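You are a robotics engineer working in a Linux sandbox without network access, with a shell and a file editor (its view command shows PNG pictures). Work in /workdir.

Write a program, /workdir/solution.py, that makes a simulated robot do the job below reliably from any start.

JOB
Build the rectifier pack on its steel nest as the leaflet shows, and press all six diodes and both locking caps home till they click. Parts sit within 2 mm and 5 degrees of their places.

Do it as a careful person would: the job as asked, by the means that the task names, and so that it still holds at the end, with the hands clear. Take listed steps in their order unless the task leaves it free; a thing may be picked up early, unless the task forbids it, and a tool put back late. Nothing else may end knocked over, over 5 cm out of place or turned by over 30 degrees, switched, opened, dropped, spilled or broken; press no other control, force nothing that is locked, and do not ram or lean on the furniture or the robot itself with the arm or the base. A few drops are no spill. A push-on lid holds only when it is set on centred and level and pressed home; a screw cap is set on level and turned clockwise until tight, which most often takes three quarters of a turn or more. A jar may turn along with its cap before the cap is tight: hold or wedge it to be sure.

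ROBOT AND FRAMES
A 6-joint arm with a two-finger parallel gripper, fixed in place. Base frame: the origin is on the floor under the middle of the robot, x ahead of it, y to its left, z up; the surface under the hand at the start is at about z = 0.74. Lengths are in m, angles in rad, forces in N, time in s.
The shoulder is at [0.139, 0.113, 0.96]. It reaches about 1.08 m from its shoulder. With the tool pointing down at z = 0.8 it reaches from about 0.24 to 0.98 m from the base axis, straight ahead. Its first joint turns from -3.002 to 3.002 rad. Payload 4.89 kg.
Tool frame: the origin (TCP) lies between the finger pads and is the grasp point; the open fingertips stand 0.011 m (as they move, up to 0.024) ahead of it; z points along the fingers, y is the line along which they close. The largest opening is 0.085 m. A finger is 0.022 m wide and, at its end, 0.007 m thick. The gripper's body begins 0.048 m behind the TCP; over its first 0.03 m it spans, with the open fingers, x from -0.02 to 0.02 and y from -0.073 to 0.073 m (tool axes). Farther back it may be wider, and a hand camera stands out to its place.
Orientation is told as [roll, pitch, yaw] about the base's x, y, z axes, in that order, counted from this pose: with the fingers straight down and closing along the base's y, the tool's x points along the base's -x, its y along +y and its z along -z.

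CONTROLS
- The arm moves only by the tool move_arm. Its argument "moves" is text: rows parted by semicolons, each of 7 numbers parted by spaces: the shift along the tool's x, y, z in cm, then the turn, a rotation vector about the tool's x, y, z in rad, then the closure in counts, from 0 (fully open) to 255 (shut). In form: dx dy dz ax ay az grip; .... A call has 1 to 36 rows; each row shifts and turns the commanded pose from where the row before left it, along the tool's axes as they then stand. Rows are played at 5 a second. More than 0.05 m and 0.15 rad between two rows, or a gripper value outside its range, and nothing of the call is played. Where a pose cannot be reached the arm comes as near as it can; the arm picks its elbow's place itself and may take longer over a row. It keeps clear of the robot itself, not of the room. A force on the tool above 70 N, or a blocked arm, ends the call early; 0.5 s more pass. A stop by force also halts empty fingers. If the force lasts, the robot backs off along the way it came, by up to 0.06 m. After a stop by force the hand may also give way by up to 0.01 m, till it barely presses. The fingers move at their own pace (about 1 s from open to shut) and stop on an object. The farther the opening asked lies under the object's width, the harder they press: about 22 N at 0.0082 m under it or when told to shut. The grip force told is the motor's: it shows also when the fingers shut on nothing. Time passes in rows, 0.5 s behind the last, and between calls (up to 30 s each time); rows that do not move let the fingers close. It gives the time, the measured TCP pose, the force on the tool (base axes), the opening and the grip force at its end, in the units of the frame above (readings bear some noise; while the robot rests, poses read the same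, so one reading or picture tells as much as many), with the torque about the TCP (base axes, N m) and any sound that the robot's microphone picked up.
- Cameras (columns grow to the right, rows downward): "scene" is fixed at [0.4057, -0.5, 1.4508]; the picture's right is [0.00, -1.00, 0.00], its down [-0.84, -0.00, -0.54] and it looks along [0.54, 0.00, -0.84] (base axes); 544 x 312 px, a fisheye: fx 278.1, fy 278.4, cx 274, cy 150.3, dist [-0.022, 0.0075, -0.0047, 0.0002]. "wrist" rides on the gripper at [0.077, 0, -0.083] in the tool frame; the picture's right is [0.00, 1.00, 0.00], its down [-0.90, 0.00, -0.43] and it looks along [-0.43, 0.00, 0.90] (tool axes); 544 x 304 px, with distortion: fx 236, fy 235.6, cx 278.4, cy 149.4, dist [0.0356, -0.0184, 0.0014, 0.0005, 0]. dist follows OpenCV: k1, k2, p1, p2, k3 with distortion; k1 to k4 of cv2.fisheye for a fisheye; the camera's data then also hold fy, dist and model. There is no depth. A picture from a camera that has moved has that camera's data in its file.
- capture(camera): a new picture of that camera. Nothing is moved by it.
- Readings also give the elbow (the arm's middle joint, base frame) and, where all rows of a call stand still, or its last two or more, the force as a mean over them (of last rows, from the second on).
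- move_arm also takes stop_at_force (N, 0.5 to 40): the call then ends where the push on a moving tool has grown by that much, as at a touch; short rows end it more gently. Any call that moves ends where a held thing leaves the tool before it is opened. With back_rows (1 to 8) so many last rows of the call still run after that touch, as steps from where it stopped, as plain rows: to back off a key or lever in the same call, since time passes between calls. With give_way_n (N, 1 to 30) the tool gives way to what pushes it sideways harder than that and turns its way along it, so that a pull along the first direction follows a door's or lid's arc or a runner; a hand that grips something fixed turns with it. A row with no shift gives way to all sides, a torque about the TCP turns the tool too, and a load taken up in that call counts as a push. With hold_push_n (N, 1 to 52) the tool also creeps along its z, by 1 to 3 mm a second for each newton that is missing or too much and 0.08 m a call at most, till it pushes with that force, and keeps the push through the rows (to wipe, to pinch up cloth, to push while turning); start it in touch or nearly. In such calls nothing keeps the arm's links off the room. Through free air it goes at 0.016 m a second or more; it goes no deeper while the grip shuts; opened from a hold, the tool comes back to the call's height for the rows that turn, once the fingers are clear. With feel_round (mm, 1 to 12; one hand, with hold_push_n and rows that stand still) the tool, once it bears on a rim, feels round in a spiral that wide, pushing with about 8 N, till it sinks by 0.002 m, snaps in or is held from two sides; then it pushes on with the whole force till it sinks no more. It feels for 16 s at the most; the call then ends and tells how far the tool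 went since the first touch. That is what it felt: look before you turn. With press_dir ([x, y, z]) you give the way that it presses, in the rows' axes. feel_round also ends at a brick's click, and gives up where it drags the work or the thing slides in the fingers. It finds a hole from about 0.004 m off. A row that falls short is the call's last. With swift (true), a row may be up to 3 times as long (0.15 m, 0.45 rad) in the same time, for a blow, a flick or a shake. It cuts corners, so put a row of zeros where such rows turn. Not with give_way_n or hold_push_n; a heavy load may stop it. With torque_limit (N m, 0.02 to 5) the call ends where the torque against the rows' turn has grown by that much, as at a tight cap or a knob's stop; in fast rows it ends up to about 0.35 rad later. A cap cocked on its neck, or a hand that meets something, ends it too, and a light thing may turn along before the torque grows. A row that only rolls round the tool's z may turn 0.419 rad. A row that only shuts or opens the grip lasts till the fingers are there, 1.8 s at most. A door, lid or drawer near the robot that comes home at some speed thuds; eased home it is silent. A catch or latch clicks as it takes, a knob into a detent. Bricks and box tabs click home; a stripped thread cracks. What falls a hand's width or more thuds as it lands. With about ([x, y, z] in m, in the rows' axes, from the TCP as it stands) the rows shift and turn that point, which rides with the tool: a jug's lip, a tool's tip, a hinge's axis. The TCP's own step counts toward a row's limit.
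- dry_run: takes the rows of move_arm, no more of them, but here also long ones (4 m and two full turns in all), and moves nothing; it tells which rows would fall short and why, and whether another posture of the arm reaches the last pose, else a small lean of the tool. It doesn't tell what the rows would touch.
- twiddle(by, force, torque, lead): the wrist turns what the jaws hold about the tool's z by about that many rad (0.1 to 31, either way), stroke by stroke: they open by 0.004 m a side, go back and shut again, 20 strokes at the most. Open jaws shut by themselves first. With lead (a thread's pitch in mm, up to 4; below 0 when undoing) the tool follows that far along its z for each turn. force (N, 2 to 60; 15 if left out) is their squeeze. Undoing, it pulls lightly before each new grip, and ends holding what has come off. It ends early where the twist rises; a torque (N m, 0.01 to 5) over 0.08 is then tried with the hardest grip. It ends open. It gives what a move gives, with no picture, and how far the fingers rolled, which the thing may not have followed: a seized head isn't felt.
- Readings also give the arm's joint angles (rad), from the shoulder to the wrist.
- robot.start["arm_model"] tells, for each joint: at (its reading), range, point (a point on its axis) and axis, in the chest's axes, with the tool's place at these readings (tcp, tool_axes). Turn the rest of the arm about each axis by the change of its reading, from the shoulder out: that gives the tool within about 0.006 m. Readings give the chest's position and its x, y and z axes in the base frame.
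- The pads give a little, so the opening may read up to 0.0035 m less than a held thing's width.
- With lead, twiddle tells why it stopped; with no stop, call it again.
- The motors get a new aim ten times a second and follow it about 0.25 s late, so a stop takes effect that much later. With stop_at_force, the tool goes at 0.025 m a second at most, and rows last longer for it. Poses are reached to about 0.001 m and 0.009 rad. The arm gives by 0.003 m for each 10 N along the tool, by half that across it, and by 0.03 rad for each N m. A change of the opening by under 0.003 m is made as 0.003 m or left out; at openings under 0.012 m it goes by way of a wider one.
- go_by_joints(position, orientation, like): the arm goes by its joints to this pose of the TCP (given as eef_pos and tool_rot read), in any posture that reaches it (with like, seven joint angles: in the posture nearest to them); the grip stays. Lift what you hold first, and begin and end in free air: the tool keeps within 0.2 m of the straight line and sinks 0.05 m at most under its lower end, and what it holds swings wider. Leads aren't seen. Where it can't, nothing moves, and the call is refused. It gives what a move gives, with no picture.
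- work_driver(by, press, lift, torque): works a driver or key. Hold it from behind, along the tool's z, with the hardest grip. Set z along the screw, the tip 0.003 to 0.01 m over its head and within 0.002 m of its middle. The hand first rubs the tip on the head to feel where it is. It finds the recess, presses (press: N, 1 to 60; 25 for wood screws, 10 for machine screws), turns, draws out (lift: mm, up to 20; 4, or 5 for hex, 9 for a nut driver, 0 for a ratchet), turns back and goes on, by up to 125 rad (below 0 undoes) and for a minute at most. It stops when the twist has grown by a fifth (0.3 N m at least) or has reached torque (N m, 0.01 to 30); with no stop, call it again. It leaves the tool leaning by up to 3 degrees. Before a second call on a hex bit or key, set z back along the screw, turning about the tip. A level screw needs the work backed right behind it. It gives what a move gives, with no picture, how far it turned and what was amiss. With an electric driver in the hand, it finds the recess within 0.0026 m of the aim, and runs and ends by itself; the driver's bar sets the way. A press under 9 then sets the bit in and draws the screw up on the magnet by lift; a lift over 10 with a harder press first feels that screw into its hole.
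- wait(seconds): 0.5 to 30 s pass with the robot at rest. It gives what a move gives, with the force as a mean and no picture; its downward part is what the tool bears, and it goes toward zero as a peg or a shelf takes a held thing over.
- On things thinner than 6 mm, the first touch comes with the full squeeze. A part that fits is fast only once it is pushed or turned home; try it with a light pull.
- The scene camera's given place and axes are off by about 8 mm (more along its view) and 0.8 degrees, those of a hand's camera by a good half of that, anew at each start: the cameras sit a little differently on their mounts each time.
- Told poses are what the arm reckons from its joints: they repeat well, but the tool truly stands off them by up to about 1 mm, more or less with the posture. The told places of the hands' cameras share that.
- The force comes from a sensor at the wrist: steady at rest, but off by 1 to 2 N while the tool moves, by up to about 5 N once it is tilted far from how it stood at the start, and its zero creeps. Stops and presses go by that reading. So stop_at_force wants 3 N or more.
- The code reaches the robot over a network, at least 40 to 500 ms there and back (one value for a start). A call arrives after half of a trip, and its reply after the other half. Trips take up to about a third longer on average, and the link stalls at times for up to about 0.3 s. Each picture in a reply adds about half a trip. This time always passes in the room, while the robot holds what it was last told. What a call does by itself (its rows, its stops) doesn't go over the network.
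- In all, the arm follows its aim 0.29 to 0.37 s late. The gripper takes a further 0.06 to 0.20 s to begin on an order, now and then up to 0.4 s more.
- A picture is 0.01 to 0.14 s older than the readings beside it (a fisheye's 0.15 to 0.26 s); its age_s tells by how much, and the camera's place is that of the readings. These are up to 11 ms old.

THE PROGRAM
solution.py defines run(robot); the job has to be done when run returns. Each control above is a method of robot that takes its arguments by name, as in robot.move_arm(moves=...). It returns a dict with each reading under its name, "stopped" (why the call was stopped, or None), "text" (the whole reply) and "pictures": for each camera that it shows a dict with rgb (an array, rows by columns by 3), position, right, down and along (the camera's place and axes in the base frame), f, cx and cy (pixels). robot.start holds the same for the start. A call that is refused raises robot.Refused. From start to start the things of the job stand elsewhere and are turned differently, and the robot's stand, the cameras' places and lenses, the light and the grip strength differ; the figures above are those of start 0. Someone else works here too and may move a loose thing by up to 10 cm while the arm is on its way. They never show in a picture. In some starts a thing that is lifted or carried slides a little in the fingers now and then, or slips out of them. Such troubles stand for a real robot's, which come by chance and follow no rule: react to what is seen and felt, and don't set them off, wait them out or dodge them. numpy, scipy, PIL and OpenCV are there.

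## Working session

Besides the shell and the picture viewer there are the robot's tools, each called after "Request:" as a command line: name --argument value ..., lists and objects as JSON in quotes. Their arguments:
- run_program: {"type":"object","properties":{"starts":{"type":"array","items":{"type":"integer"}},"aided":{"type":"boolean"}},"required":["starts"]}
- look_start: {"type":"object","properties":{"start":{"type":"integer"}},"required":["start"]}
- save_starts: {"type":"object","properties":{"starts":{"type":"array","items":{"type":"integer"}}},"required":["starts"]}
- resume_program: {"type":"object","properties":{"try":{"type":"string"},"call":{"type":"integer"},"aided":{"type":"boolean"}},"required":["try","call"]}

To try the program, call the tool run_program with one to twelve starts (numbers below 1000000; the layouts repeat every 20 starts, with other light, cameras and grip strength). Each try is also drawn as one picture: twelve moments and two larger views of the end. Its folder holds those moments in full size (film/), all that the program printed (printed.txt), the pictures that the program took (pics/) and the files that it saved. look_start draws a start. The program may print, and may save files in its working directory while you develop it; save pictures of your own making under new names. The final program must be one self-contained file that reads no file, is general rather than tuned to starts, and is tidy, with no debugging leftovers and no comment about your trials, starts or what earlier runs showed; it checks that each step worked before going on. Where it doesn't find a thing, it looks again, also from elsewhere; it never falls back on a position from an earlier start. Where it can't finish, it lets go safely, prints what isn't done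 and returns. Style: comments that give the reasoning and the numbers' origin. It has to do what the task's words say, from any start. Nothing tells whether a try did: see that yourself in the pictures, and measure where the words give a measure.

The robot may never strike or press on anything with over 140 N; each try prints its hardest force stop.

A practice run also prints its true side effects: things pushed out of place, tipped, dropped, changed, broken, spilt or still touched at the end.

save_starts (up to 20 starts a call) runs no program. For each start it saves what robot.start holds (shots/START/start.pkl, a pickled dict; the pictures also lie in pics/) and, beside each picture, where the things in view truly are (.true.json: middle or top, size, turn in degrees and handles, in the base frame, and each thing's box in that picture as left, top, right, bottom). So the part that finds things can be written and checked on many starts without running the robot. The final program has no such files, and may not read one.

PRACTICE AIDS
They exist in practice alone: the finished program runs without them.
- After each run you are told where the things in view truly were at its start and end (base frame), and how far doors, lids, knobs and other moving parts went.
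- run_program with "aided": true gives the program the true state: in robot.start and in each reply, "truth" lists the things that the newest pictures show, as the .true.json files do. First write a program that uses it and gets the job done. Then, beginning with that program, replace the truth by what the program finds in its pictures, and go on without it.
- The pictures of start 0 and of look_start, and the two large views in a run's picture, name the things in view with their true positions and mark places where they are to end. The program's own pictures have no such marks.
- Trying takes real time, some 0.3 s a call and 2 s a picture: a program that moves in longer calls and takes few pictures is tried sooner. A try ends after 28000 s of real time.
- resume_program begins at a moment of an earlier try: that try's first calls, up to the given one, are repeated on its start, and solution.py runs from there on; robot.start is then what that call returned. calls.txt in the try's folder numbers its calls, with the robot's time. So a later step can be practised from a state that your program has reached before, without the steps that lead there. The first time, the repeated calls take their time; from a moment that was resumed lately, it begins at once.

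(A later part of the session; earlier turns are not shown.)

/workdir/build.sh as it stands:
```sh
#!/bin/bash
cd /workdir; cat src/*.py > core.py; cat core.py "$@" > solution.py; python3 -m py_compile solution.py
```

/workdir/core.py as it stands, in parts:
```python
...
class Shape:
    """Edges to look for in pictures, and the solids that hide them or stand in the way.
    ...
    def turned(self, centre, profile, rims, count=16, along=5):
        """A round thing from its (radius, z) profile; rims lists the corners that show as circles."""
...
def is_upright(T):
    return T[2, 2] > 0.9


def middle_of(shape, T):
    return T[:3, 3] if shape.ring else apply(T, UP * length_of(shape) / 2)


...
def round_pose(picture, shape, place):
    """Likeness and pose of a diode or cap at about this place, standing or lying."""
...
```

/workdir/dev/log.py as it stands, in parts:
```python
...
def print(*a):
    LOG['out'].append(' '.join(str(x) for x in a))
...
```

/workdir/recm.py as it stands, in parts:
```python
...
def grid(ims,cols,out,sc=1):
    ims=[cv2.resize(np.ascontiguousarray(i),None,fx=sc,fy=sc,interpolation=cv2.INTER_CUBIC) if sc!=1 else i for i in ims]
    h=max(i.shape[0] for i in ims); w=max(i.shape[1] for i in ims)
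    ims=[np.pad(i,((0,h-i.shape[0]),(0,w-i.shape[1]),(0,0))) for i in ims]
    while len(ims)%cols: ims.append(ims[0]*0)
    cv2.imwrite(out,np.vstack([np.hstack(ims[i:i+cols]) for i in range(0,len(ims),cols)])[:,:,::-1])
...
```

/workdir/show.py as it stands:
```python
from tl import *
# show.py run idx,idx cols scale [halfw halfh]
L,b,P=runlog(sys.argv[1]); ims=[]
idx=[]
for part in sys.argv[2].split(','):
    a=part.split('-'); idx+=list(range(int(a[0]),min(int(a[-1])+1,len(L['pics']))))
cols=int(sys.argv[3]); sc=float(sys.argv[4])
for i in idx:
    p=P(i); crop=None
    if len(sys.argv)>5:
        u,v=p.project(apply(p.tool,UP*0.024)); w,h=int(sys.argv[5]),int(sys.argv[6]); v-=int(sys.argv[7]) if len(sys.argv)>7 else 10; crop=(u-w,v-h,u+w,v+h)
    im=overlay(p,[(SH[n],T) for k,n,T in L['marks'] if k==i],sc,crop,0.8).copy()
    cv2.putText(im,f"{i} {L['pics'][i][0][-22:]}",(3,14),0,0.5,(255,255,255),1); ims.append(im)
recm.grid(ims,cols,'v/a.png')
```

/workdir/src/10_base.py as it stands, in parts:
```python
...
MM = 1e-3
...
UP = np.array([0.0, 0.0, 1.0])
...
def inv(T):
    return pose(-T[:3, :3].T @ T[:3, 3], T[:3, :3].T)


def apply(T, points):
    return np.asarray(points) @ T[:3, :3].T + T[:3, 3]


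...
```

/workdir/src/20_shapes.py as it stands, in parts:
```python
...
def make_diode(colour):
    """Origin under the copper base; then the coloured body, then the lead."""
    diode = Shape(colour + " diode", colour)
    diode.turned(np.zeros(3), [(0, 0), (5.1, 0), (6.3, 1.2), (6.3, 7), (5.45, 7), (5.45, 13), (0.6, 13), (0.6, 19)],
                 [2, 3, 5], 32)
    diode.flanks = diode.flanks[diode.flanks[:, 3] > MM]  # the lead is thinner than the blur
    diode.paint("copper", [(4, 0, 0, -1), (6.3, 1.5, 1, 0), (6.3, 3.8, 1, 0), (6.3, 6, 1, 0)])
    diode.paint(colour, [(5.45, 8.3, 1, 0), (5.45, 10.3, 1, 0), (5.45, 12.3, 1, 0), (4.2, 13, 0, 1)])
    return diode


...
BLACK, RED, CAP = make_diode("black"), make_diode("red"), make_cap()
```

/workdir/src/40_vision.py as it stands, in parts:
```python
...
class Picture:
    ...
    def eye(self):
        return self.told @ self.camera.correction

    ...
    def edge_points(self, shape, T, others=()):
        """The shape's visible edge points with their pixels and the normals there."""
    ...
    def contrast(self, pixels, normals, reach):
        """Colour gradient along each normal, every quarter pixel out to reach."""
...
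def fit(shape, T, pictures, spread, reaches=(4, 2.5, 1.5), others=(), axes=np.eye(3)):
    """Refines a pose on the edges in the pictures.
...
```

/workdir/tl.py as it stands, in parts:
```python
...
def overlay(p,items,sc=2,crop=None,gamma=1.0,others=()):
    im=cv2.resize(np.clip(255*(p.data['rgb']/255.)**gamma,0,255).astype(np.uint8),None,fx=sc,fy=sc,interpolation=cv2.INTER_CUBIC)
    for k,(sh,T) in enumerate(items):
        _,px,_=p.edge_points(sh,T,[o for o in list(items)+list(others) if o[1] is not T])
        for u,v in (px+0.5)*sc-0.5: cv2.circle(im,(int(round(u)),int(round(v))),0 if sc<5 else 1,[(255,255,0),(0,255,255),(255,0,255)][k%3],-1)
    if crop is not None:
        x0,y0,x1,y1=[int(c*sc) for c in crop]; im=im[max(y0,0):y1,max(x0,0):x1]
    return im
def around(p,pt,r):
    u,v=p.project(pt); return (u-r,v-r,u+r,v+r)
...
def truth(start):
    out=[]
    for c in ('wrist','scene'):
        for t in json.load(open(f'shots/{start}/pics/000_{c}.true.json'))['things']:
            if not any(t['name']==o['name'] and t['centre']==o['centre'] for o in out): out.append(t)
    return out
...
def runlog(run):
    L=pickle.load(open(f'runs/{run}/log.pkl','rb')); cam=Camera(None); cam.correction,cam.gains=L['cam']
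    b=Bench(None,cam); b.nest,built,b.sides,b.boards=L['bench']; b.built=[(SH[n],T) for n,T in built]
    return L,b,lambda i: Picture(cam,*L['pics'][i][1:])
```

View /workdir/v/a.png

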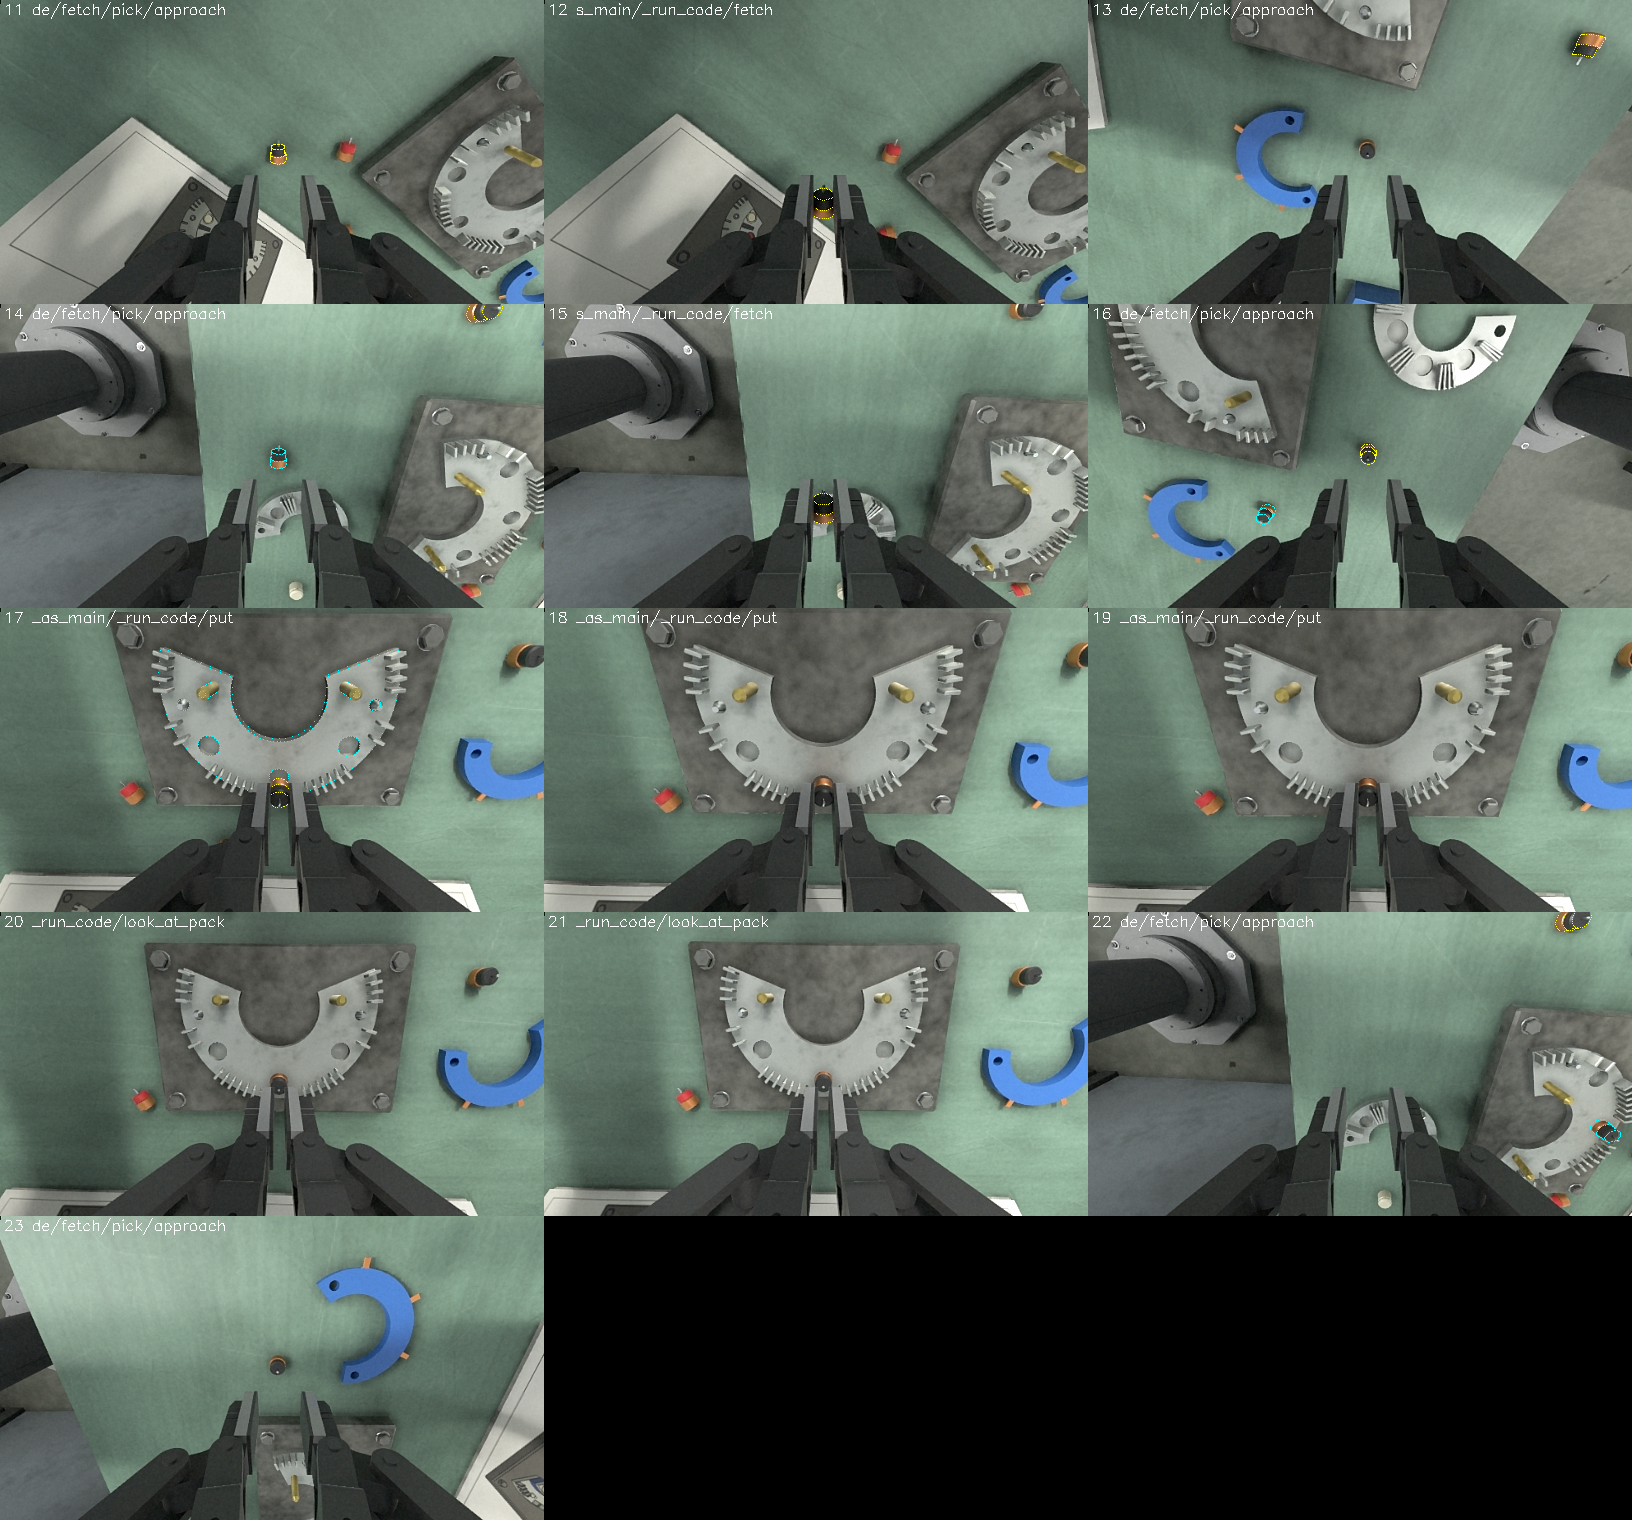

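```bash
cd /workdir; python3 show.py 010_start8 12,15,17,18,19,20,21,16 4 7 28 34 12
```

```text
(no output)
```

View /workdir/v/a.png

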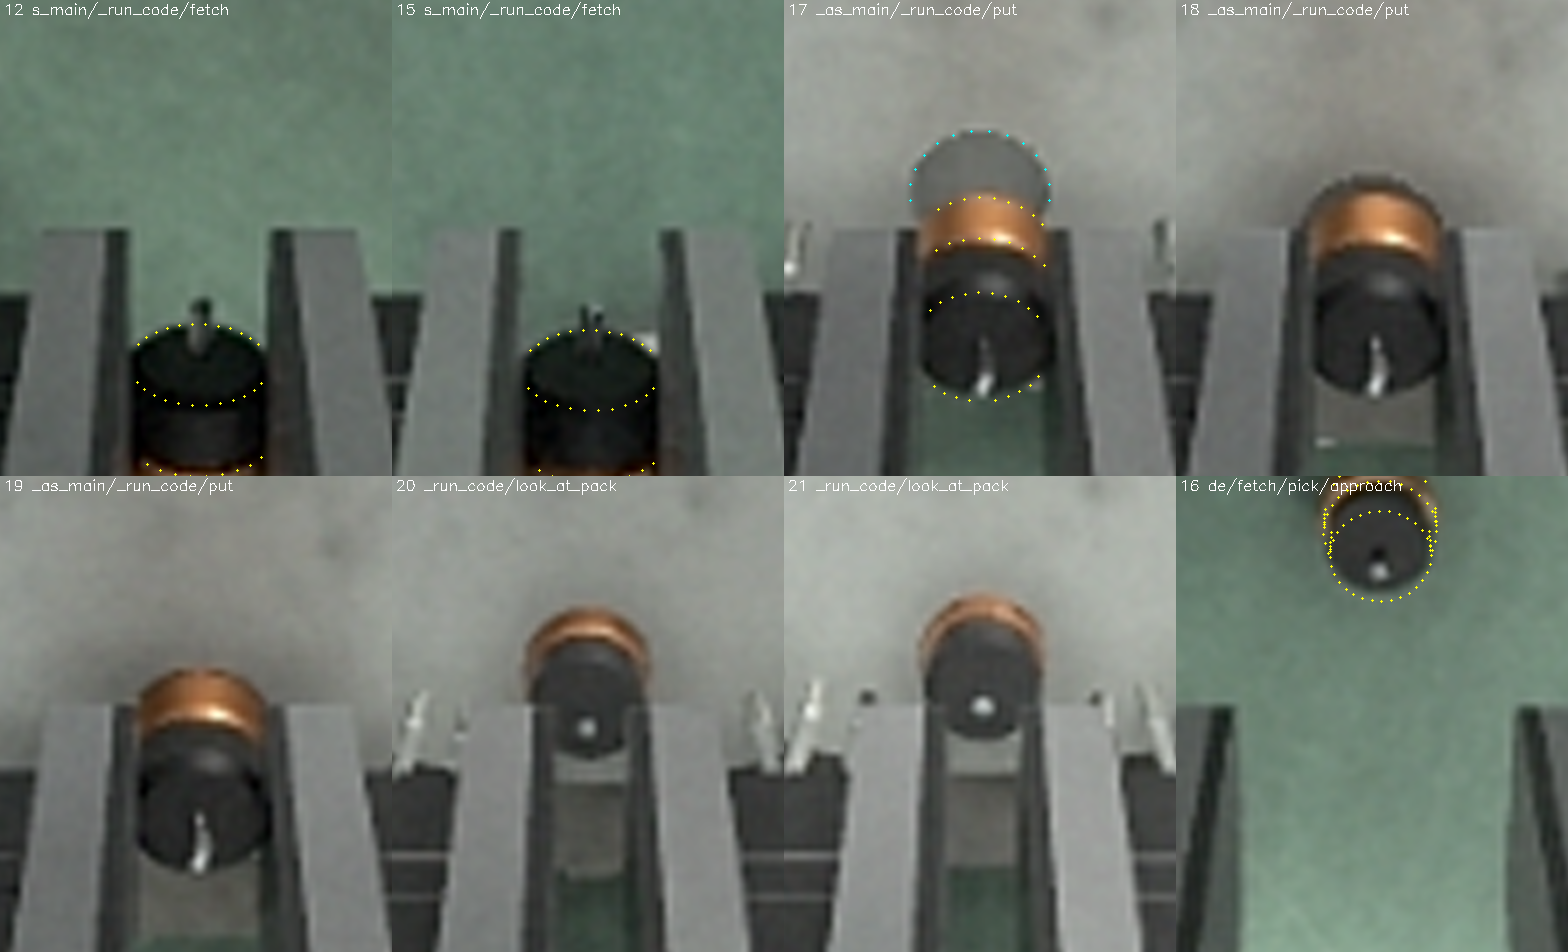

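```bash
cd /workdir; python3 - <<'E'
import re
s=open('src/20_shapes.py').read()
s=s.replace("[2, 3, 5], 32)","[2, 3, 4, 5], 32)")
open('src/20_shapes.py','w').write(s)
E
./build.sh dev/log.py; cat > t1.py <<'E'
from tl import *
L,b,P=runlog('010_start8'); ims=[]
for i,pl in ((13,(-19.3,141.7)),(14,(-19.3,141.7)),(16,(-19.3,141.7)),(23,(-19.3,141.7)),(16,(-91,62)),(11,(117,-142)),(14,(-136,31)),(11,(79,-105))):
    p=P(i); place=apply(b.nest,[pl[0]*MM,pl[1]*MM,0]); sh=RED if pl[0]==79 else BLACK
    s,T=round_pose(p,sh,place); print(i,round(s,2),np.round((inv(b.nest)@T)[:3,3]/MM,2),T[2,2])
    ims.append(overlay(p,[(sh,T)],9,around(p,middle_of(sh,T),20),0.7))
recm.grid(ims,4,'v/a.png')
E
python3 t1.py
```

```text
13 0.79 [-20.45 140.91   0.  ] 1.0
14 0.79 [-19.57 141.03   0.  ] 1.0
16 0.71 [-19.6  142.08   0.  ] 1.0
23 0.8 [-20.   139.88   0.  ] 1.0
16 0.81 [-90.78  61.48   0.  ] 1.0
11 0.87 [ 117.06 -142.37    6.3 ] 2.220446049250313e-16
14 0.87 [-136.18   27.15    6.3 ] 2.2204460492503128e-16
11 1.08 [  80.07 -105.45    6.3 ] 2.2204460492503136e-16
```

View /workdir/v/a.png

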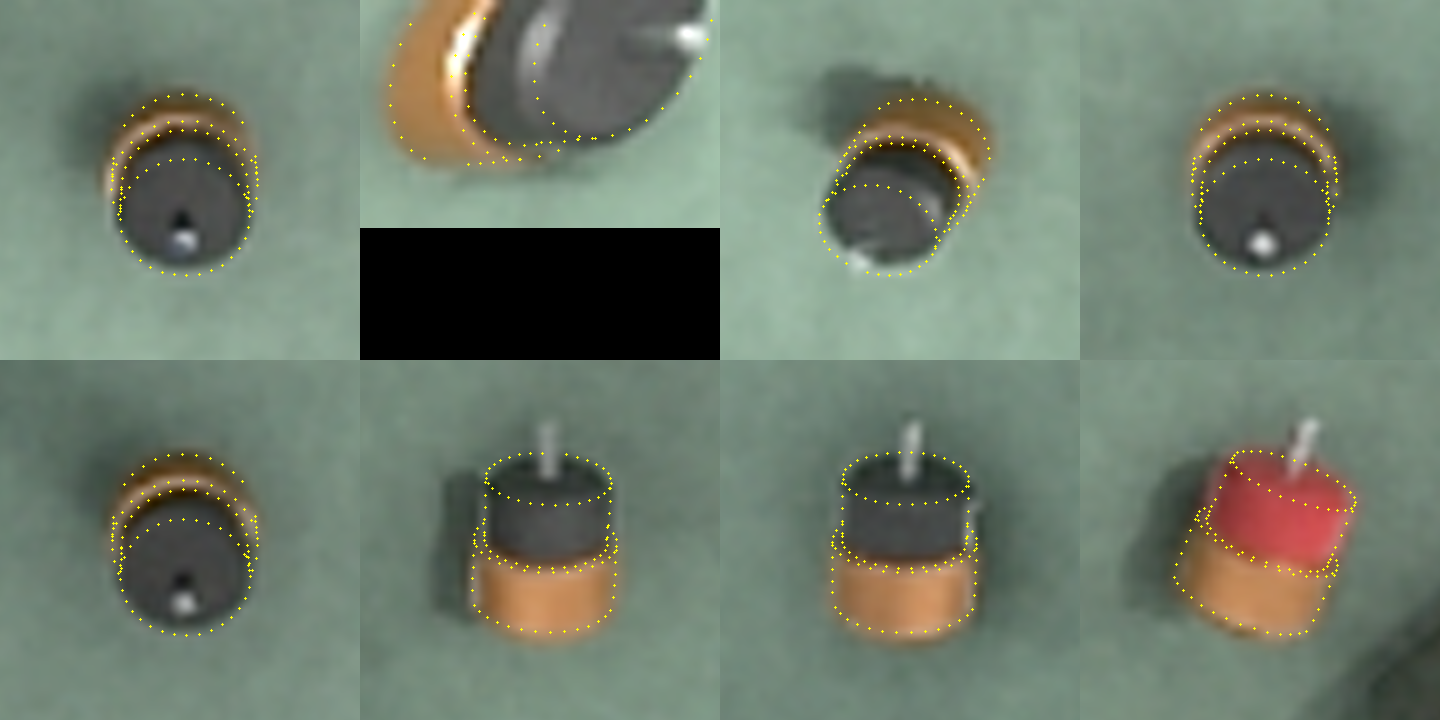

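```bash
cd /workdir; cat > t2.py <<'E'
from tl import *
import scipy.optimize as so
L,b,P=runlog('010_start8')
obs=[]
for i,pl in ((13,(-19.3,141.7)),(16,(-19.3,141.7)),(23,(-19.3,141.7)),(16,(-91,62)),(11,(117,-142)),(14,(-136,31)),(11,(79,-105)),(20,(79,-105)),(17,(79,-105)),(20,(-19.3,141.7)),(19,(79,-105))):
    p=P(i); place=apply(b.nest,[pl[0]*MM,pl[1]*MM,0]); sh=RED if pl[0]==79 else BLACK
    obs.append((p,round_pose(p,sh,place)[1],0))
for k,n,T in L['marks']:
    if k in(12,15,17) and n=='black diode': obs.append((P(k),T,1))
def mk(x):
    R,c0,zc,r,zb=x
    d=Shape('d'); d.turned(np.zeros(3),[(0,0),(R-c0,0),(R,c0),(R,zc-0.4),(r,zc),(r,zb),(r-1,zb+1),(0.6,zb+1),(0.6,19)],[2,4,5],32); d.flanks=d.flanks[d.flanks[:,3]>MM]
    return d
def score(x,show=False):
    d=mk(x); tot=0; ims=[]
    for p,T,held in obs:
        T=fit(d,T,[p],[MM,MM,MM*held,0,0,0 if is_upright(T) else 0.1],(2.5,1.5))
        pts,px,n=p.edge_points(d,T); st,sl=p.contrast(px,n,1); sl=sl[:,len(st)//2]
        a=(sl/(sl+40)).mean(); tot+=a
        if show: ims.append(overlay(p,[(d,T)],8,around(p,apply(T,UP*0.007),20),0.7))
    if show: recm.grid(ims,5,'v/a.png')
    return tot/len(obs)
x=np.array([6.3,1.2,7,5.45,12.])
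print(score(x))
for it in range(3):
  for k in range(5):
    ds=np.arange(-3,4)*(0.3 if it==0 else 0.12); sc=[score(x+np.eye(5)[k]*d) for d in ds]; x[k]+=ds[np.argmax(sc)]
  print(x,max(sc))
score(x,True)
E
python3 t2.py
```

```text
0.3771567
[ 6.    0.9   6.7   5.75 12.  ] 0.38440612
[ 6.36  0.66  6.7   5.75 12.36] 0.38853574
[ 6.36  0.66  6.7   5.63 12.6 ] 0.3905944
```

View /workdir/v/a.png

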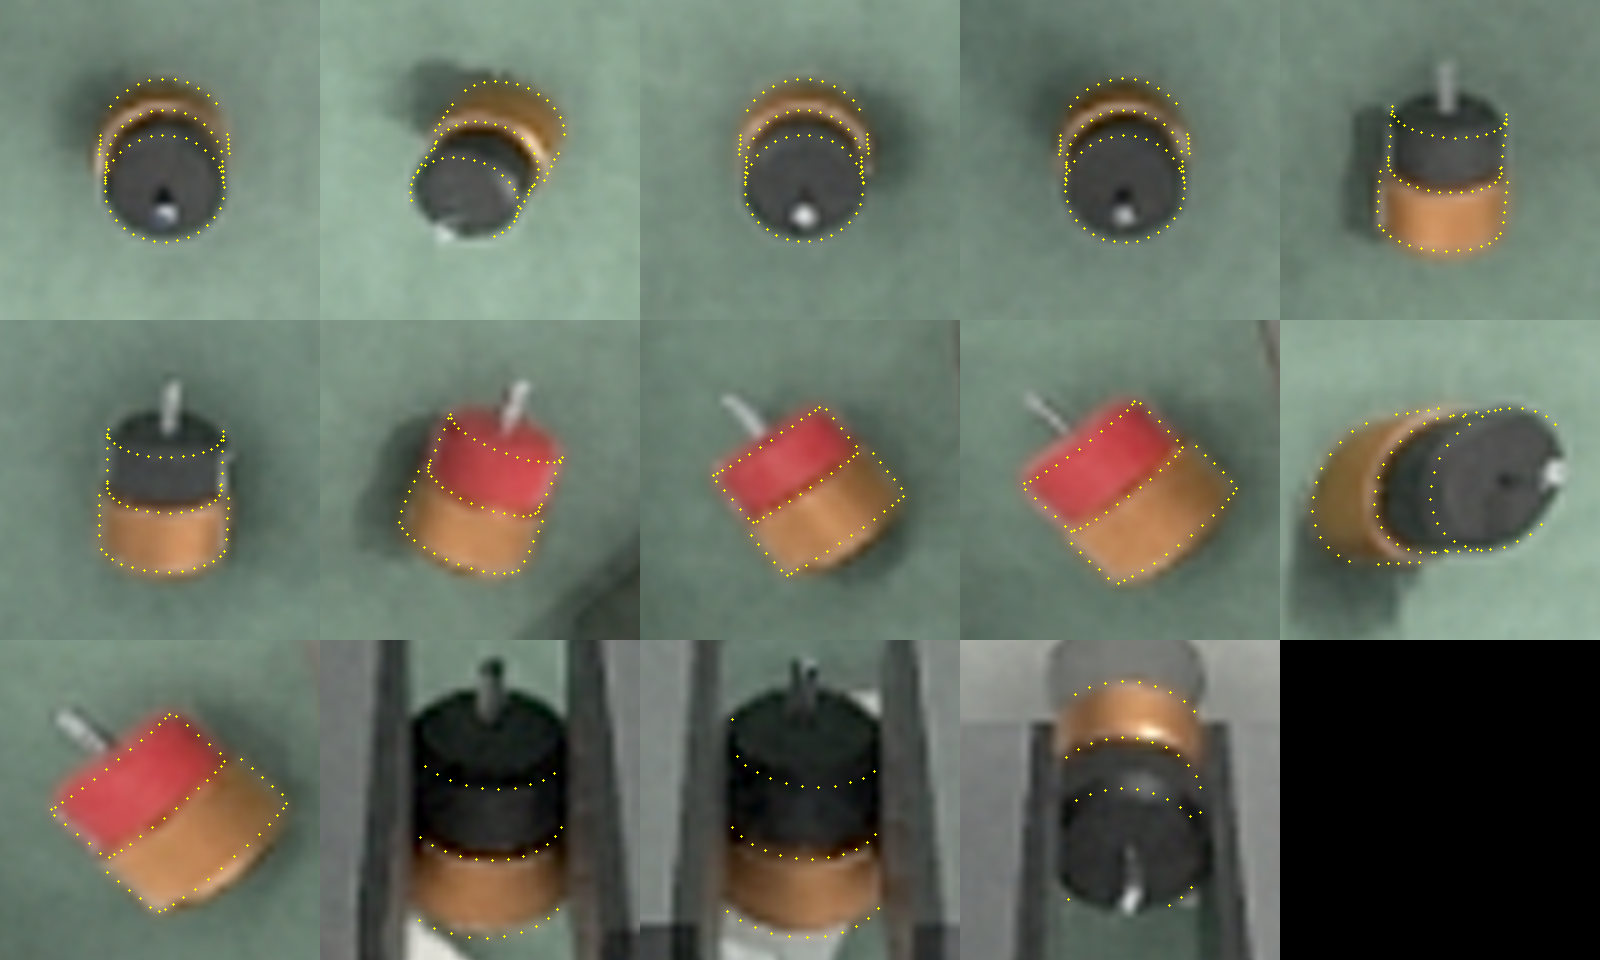

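```bash
cd /workdir; sed -i 's/(r-1,zb+1),(0.6,zb+1)/(0.6,zb)/; s/(R,zc-0.4)/(R,zc)/' t2.py; python3 t2.py; python3 -c "
from tl import *
for t in truth(8): print(t['name'],t['centre'],t.get('size'))"
```

```text
0.37662074
[ 6.3   0.6   6.1   5.45 12.3 ] 0.39644575
[ 6.42  0.36  6.22  5.57 12.3 ] 0.4005632
[ 6.3   0.24  6.34  5.57 12.42] 0.40209022
large heat sink [0.655, 0.171, 0.754] [0.13, 0.089, 0.028]
lead frame [0.826, 0.204, 0.744] [0.089, 0.064, 0.008]
small heat sink [0.667, 0.005, 0.747] [0.086, 0.058, 0.014]
black diode [0.887, -0.118, 0.746] [0.013, 0.013, 0.019]
black diode [0.864, -0.282, 0.746] [0.013, 0.013, 0.019]
black diode [0.641, 0.066, 0.746] [0.013, 0.013, 0.019]
red diode [0.777, -0.225, 0.746] [0.013, 0.013, 0.019]
red diode [0.91, -0.017, 0.746] [0.013, 0.013, 0.019]
red diode [0.849, -0.08, 0.746] [0.013, 0.013, 0.019]
locking cap [0.669, -0.091, 0.746] [0.014, 0.014, 0.012]
locking cap [0.612, -0.252, 0.746] [0.014, 0.014, 0.012]
```

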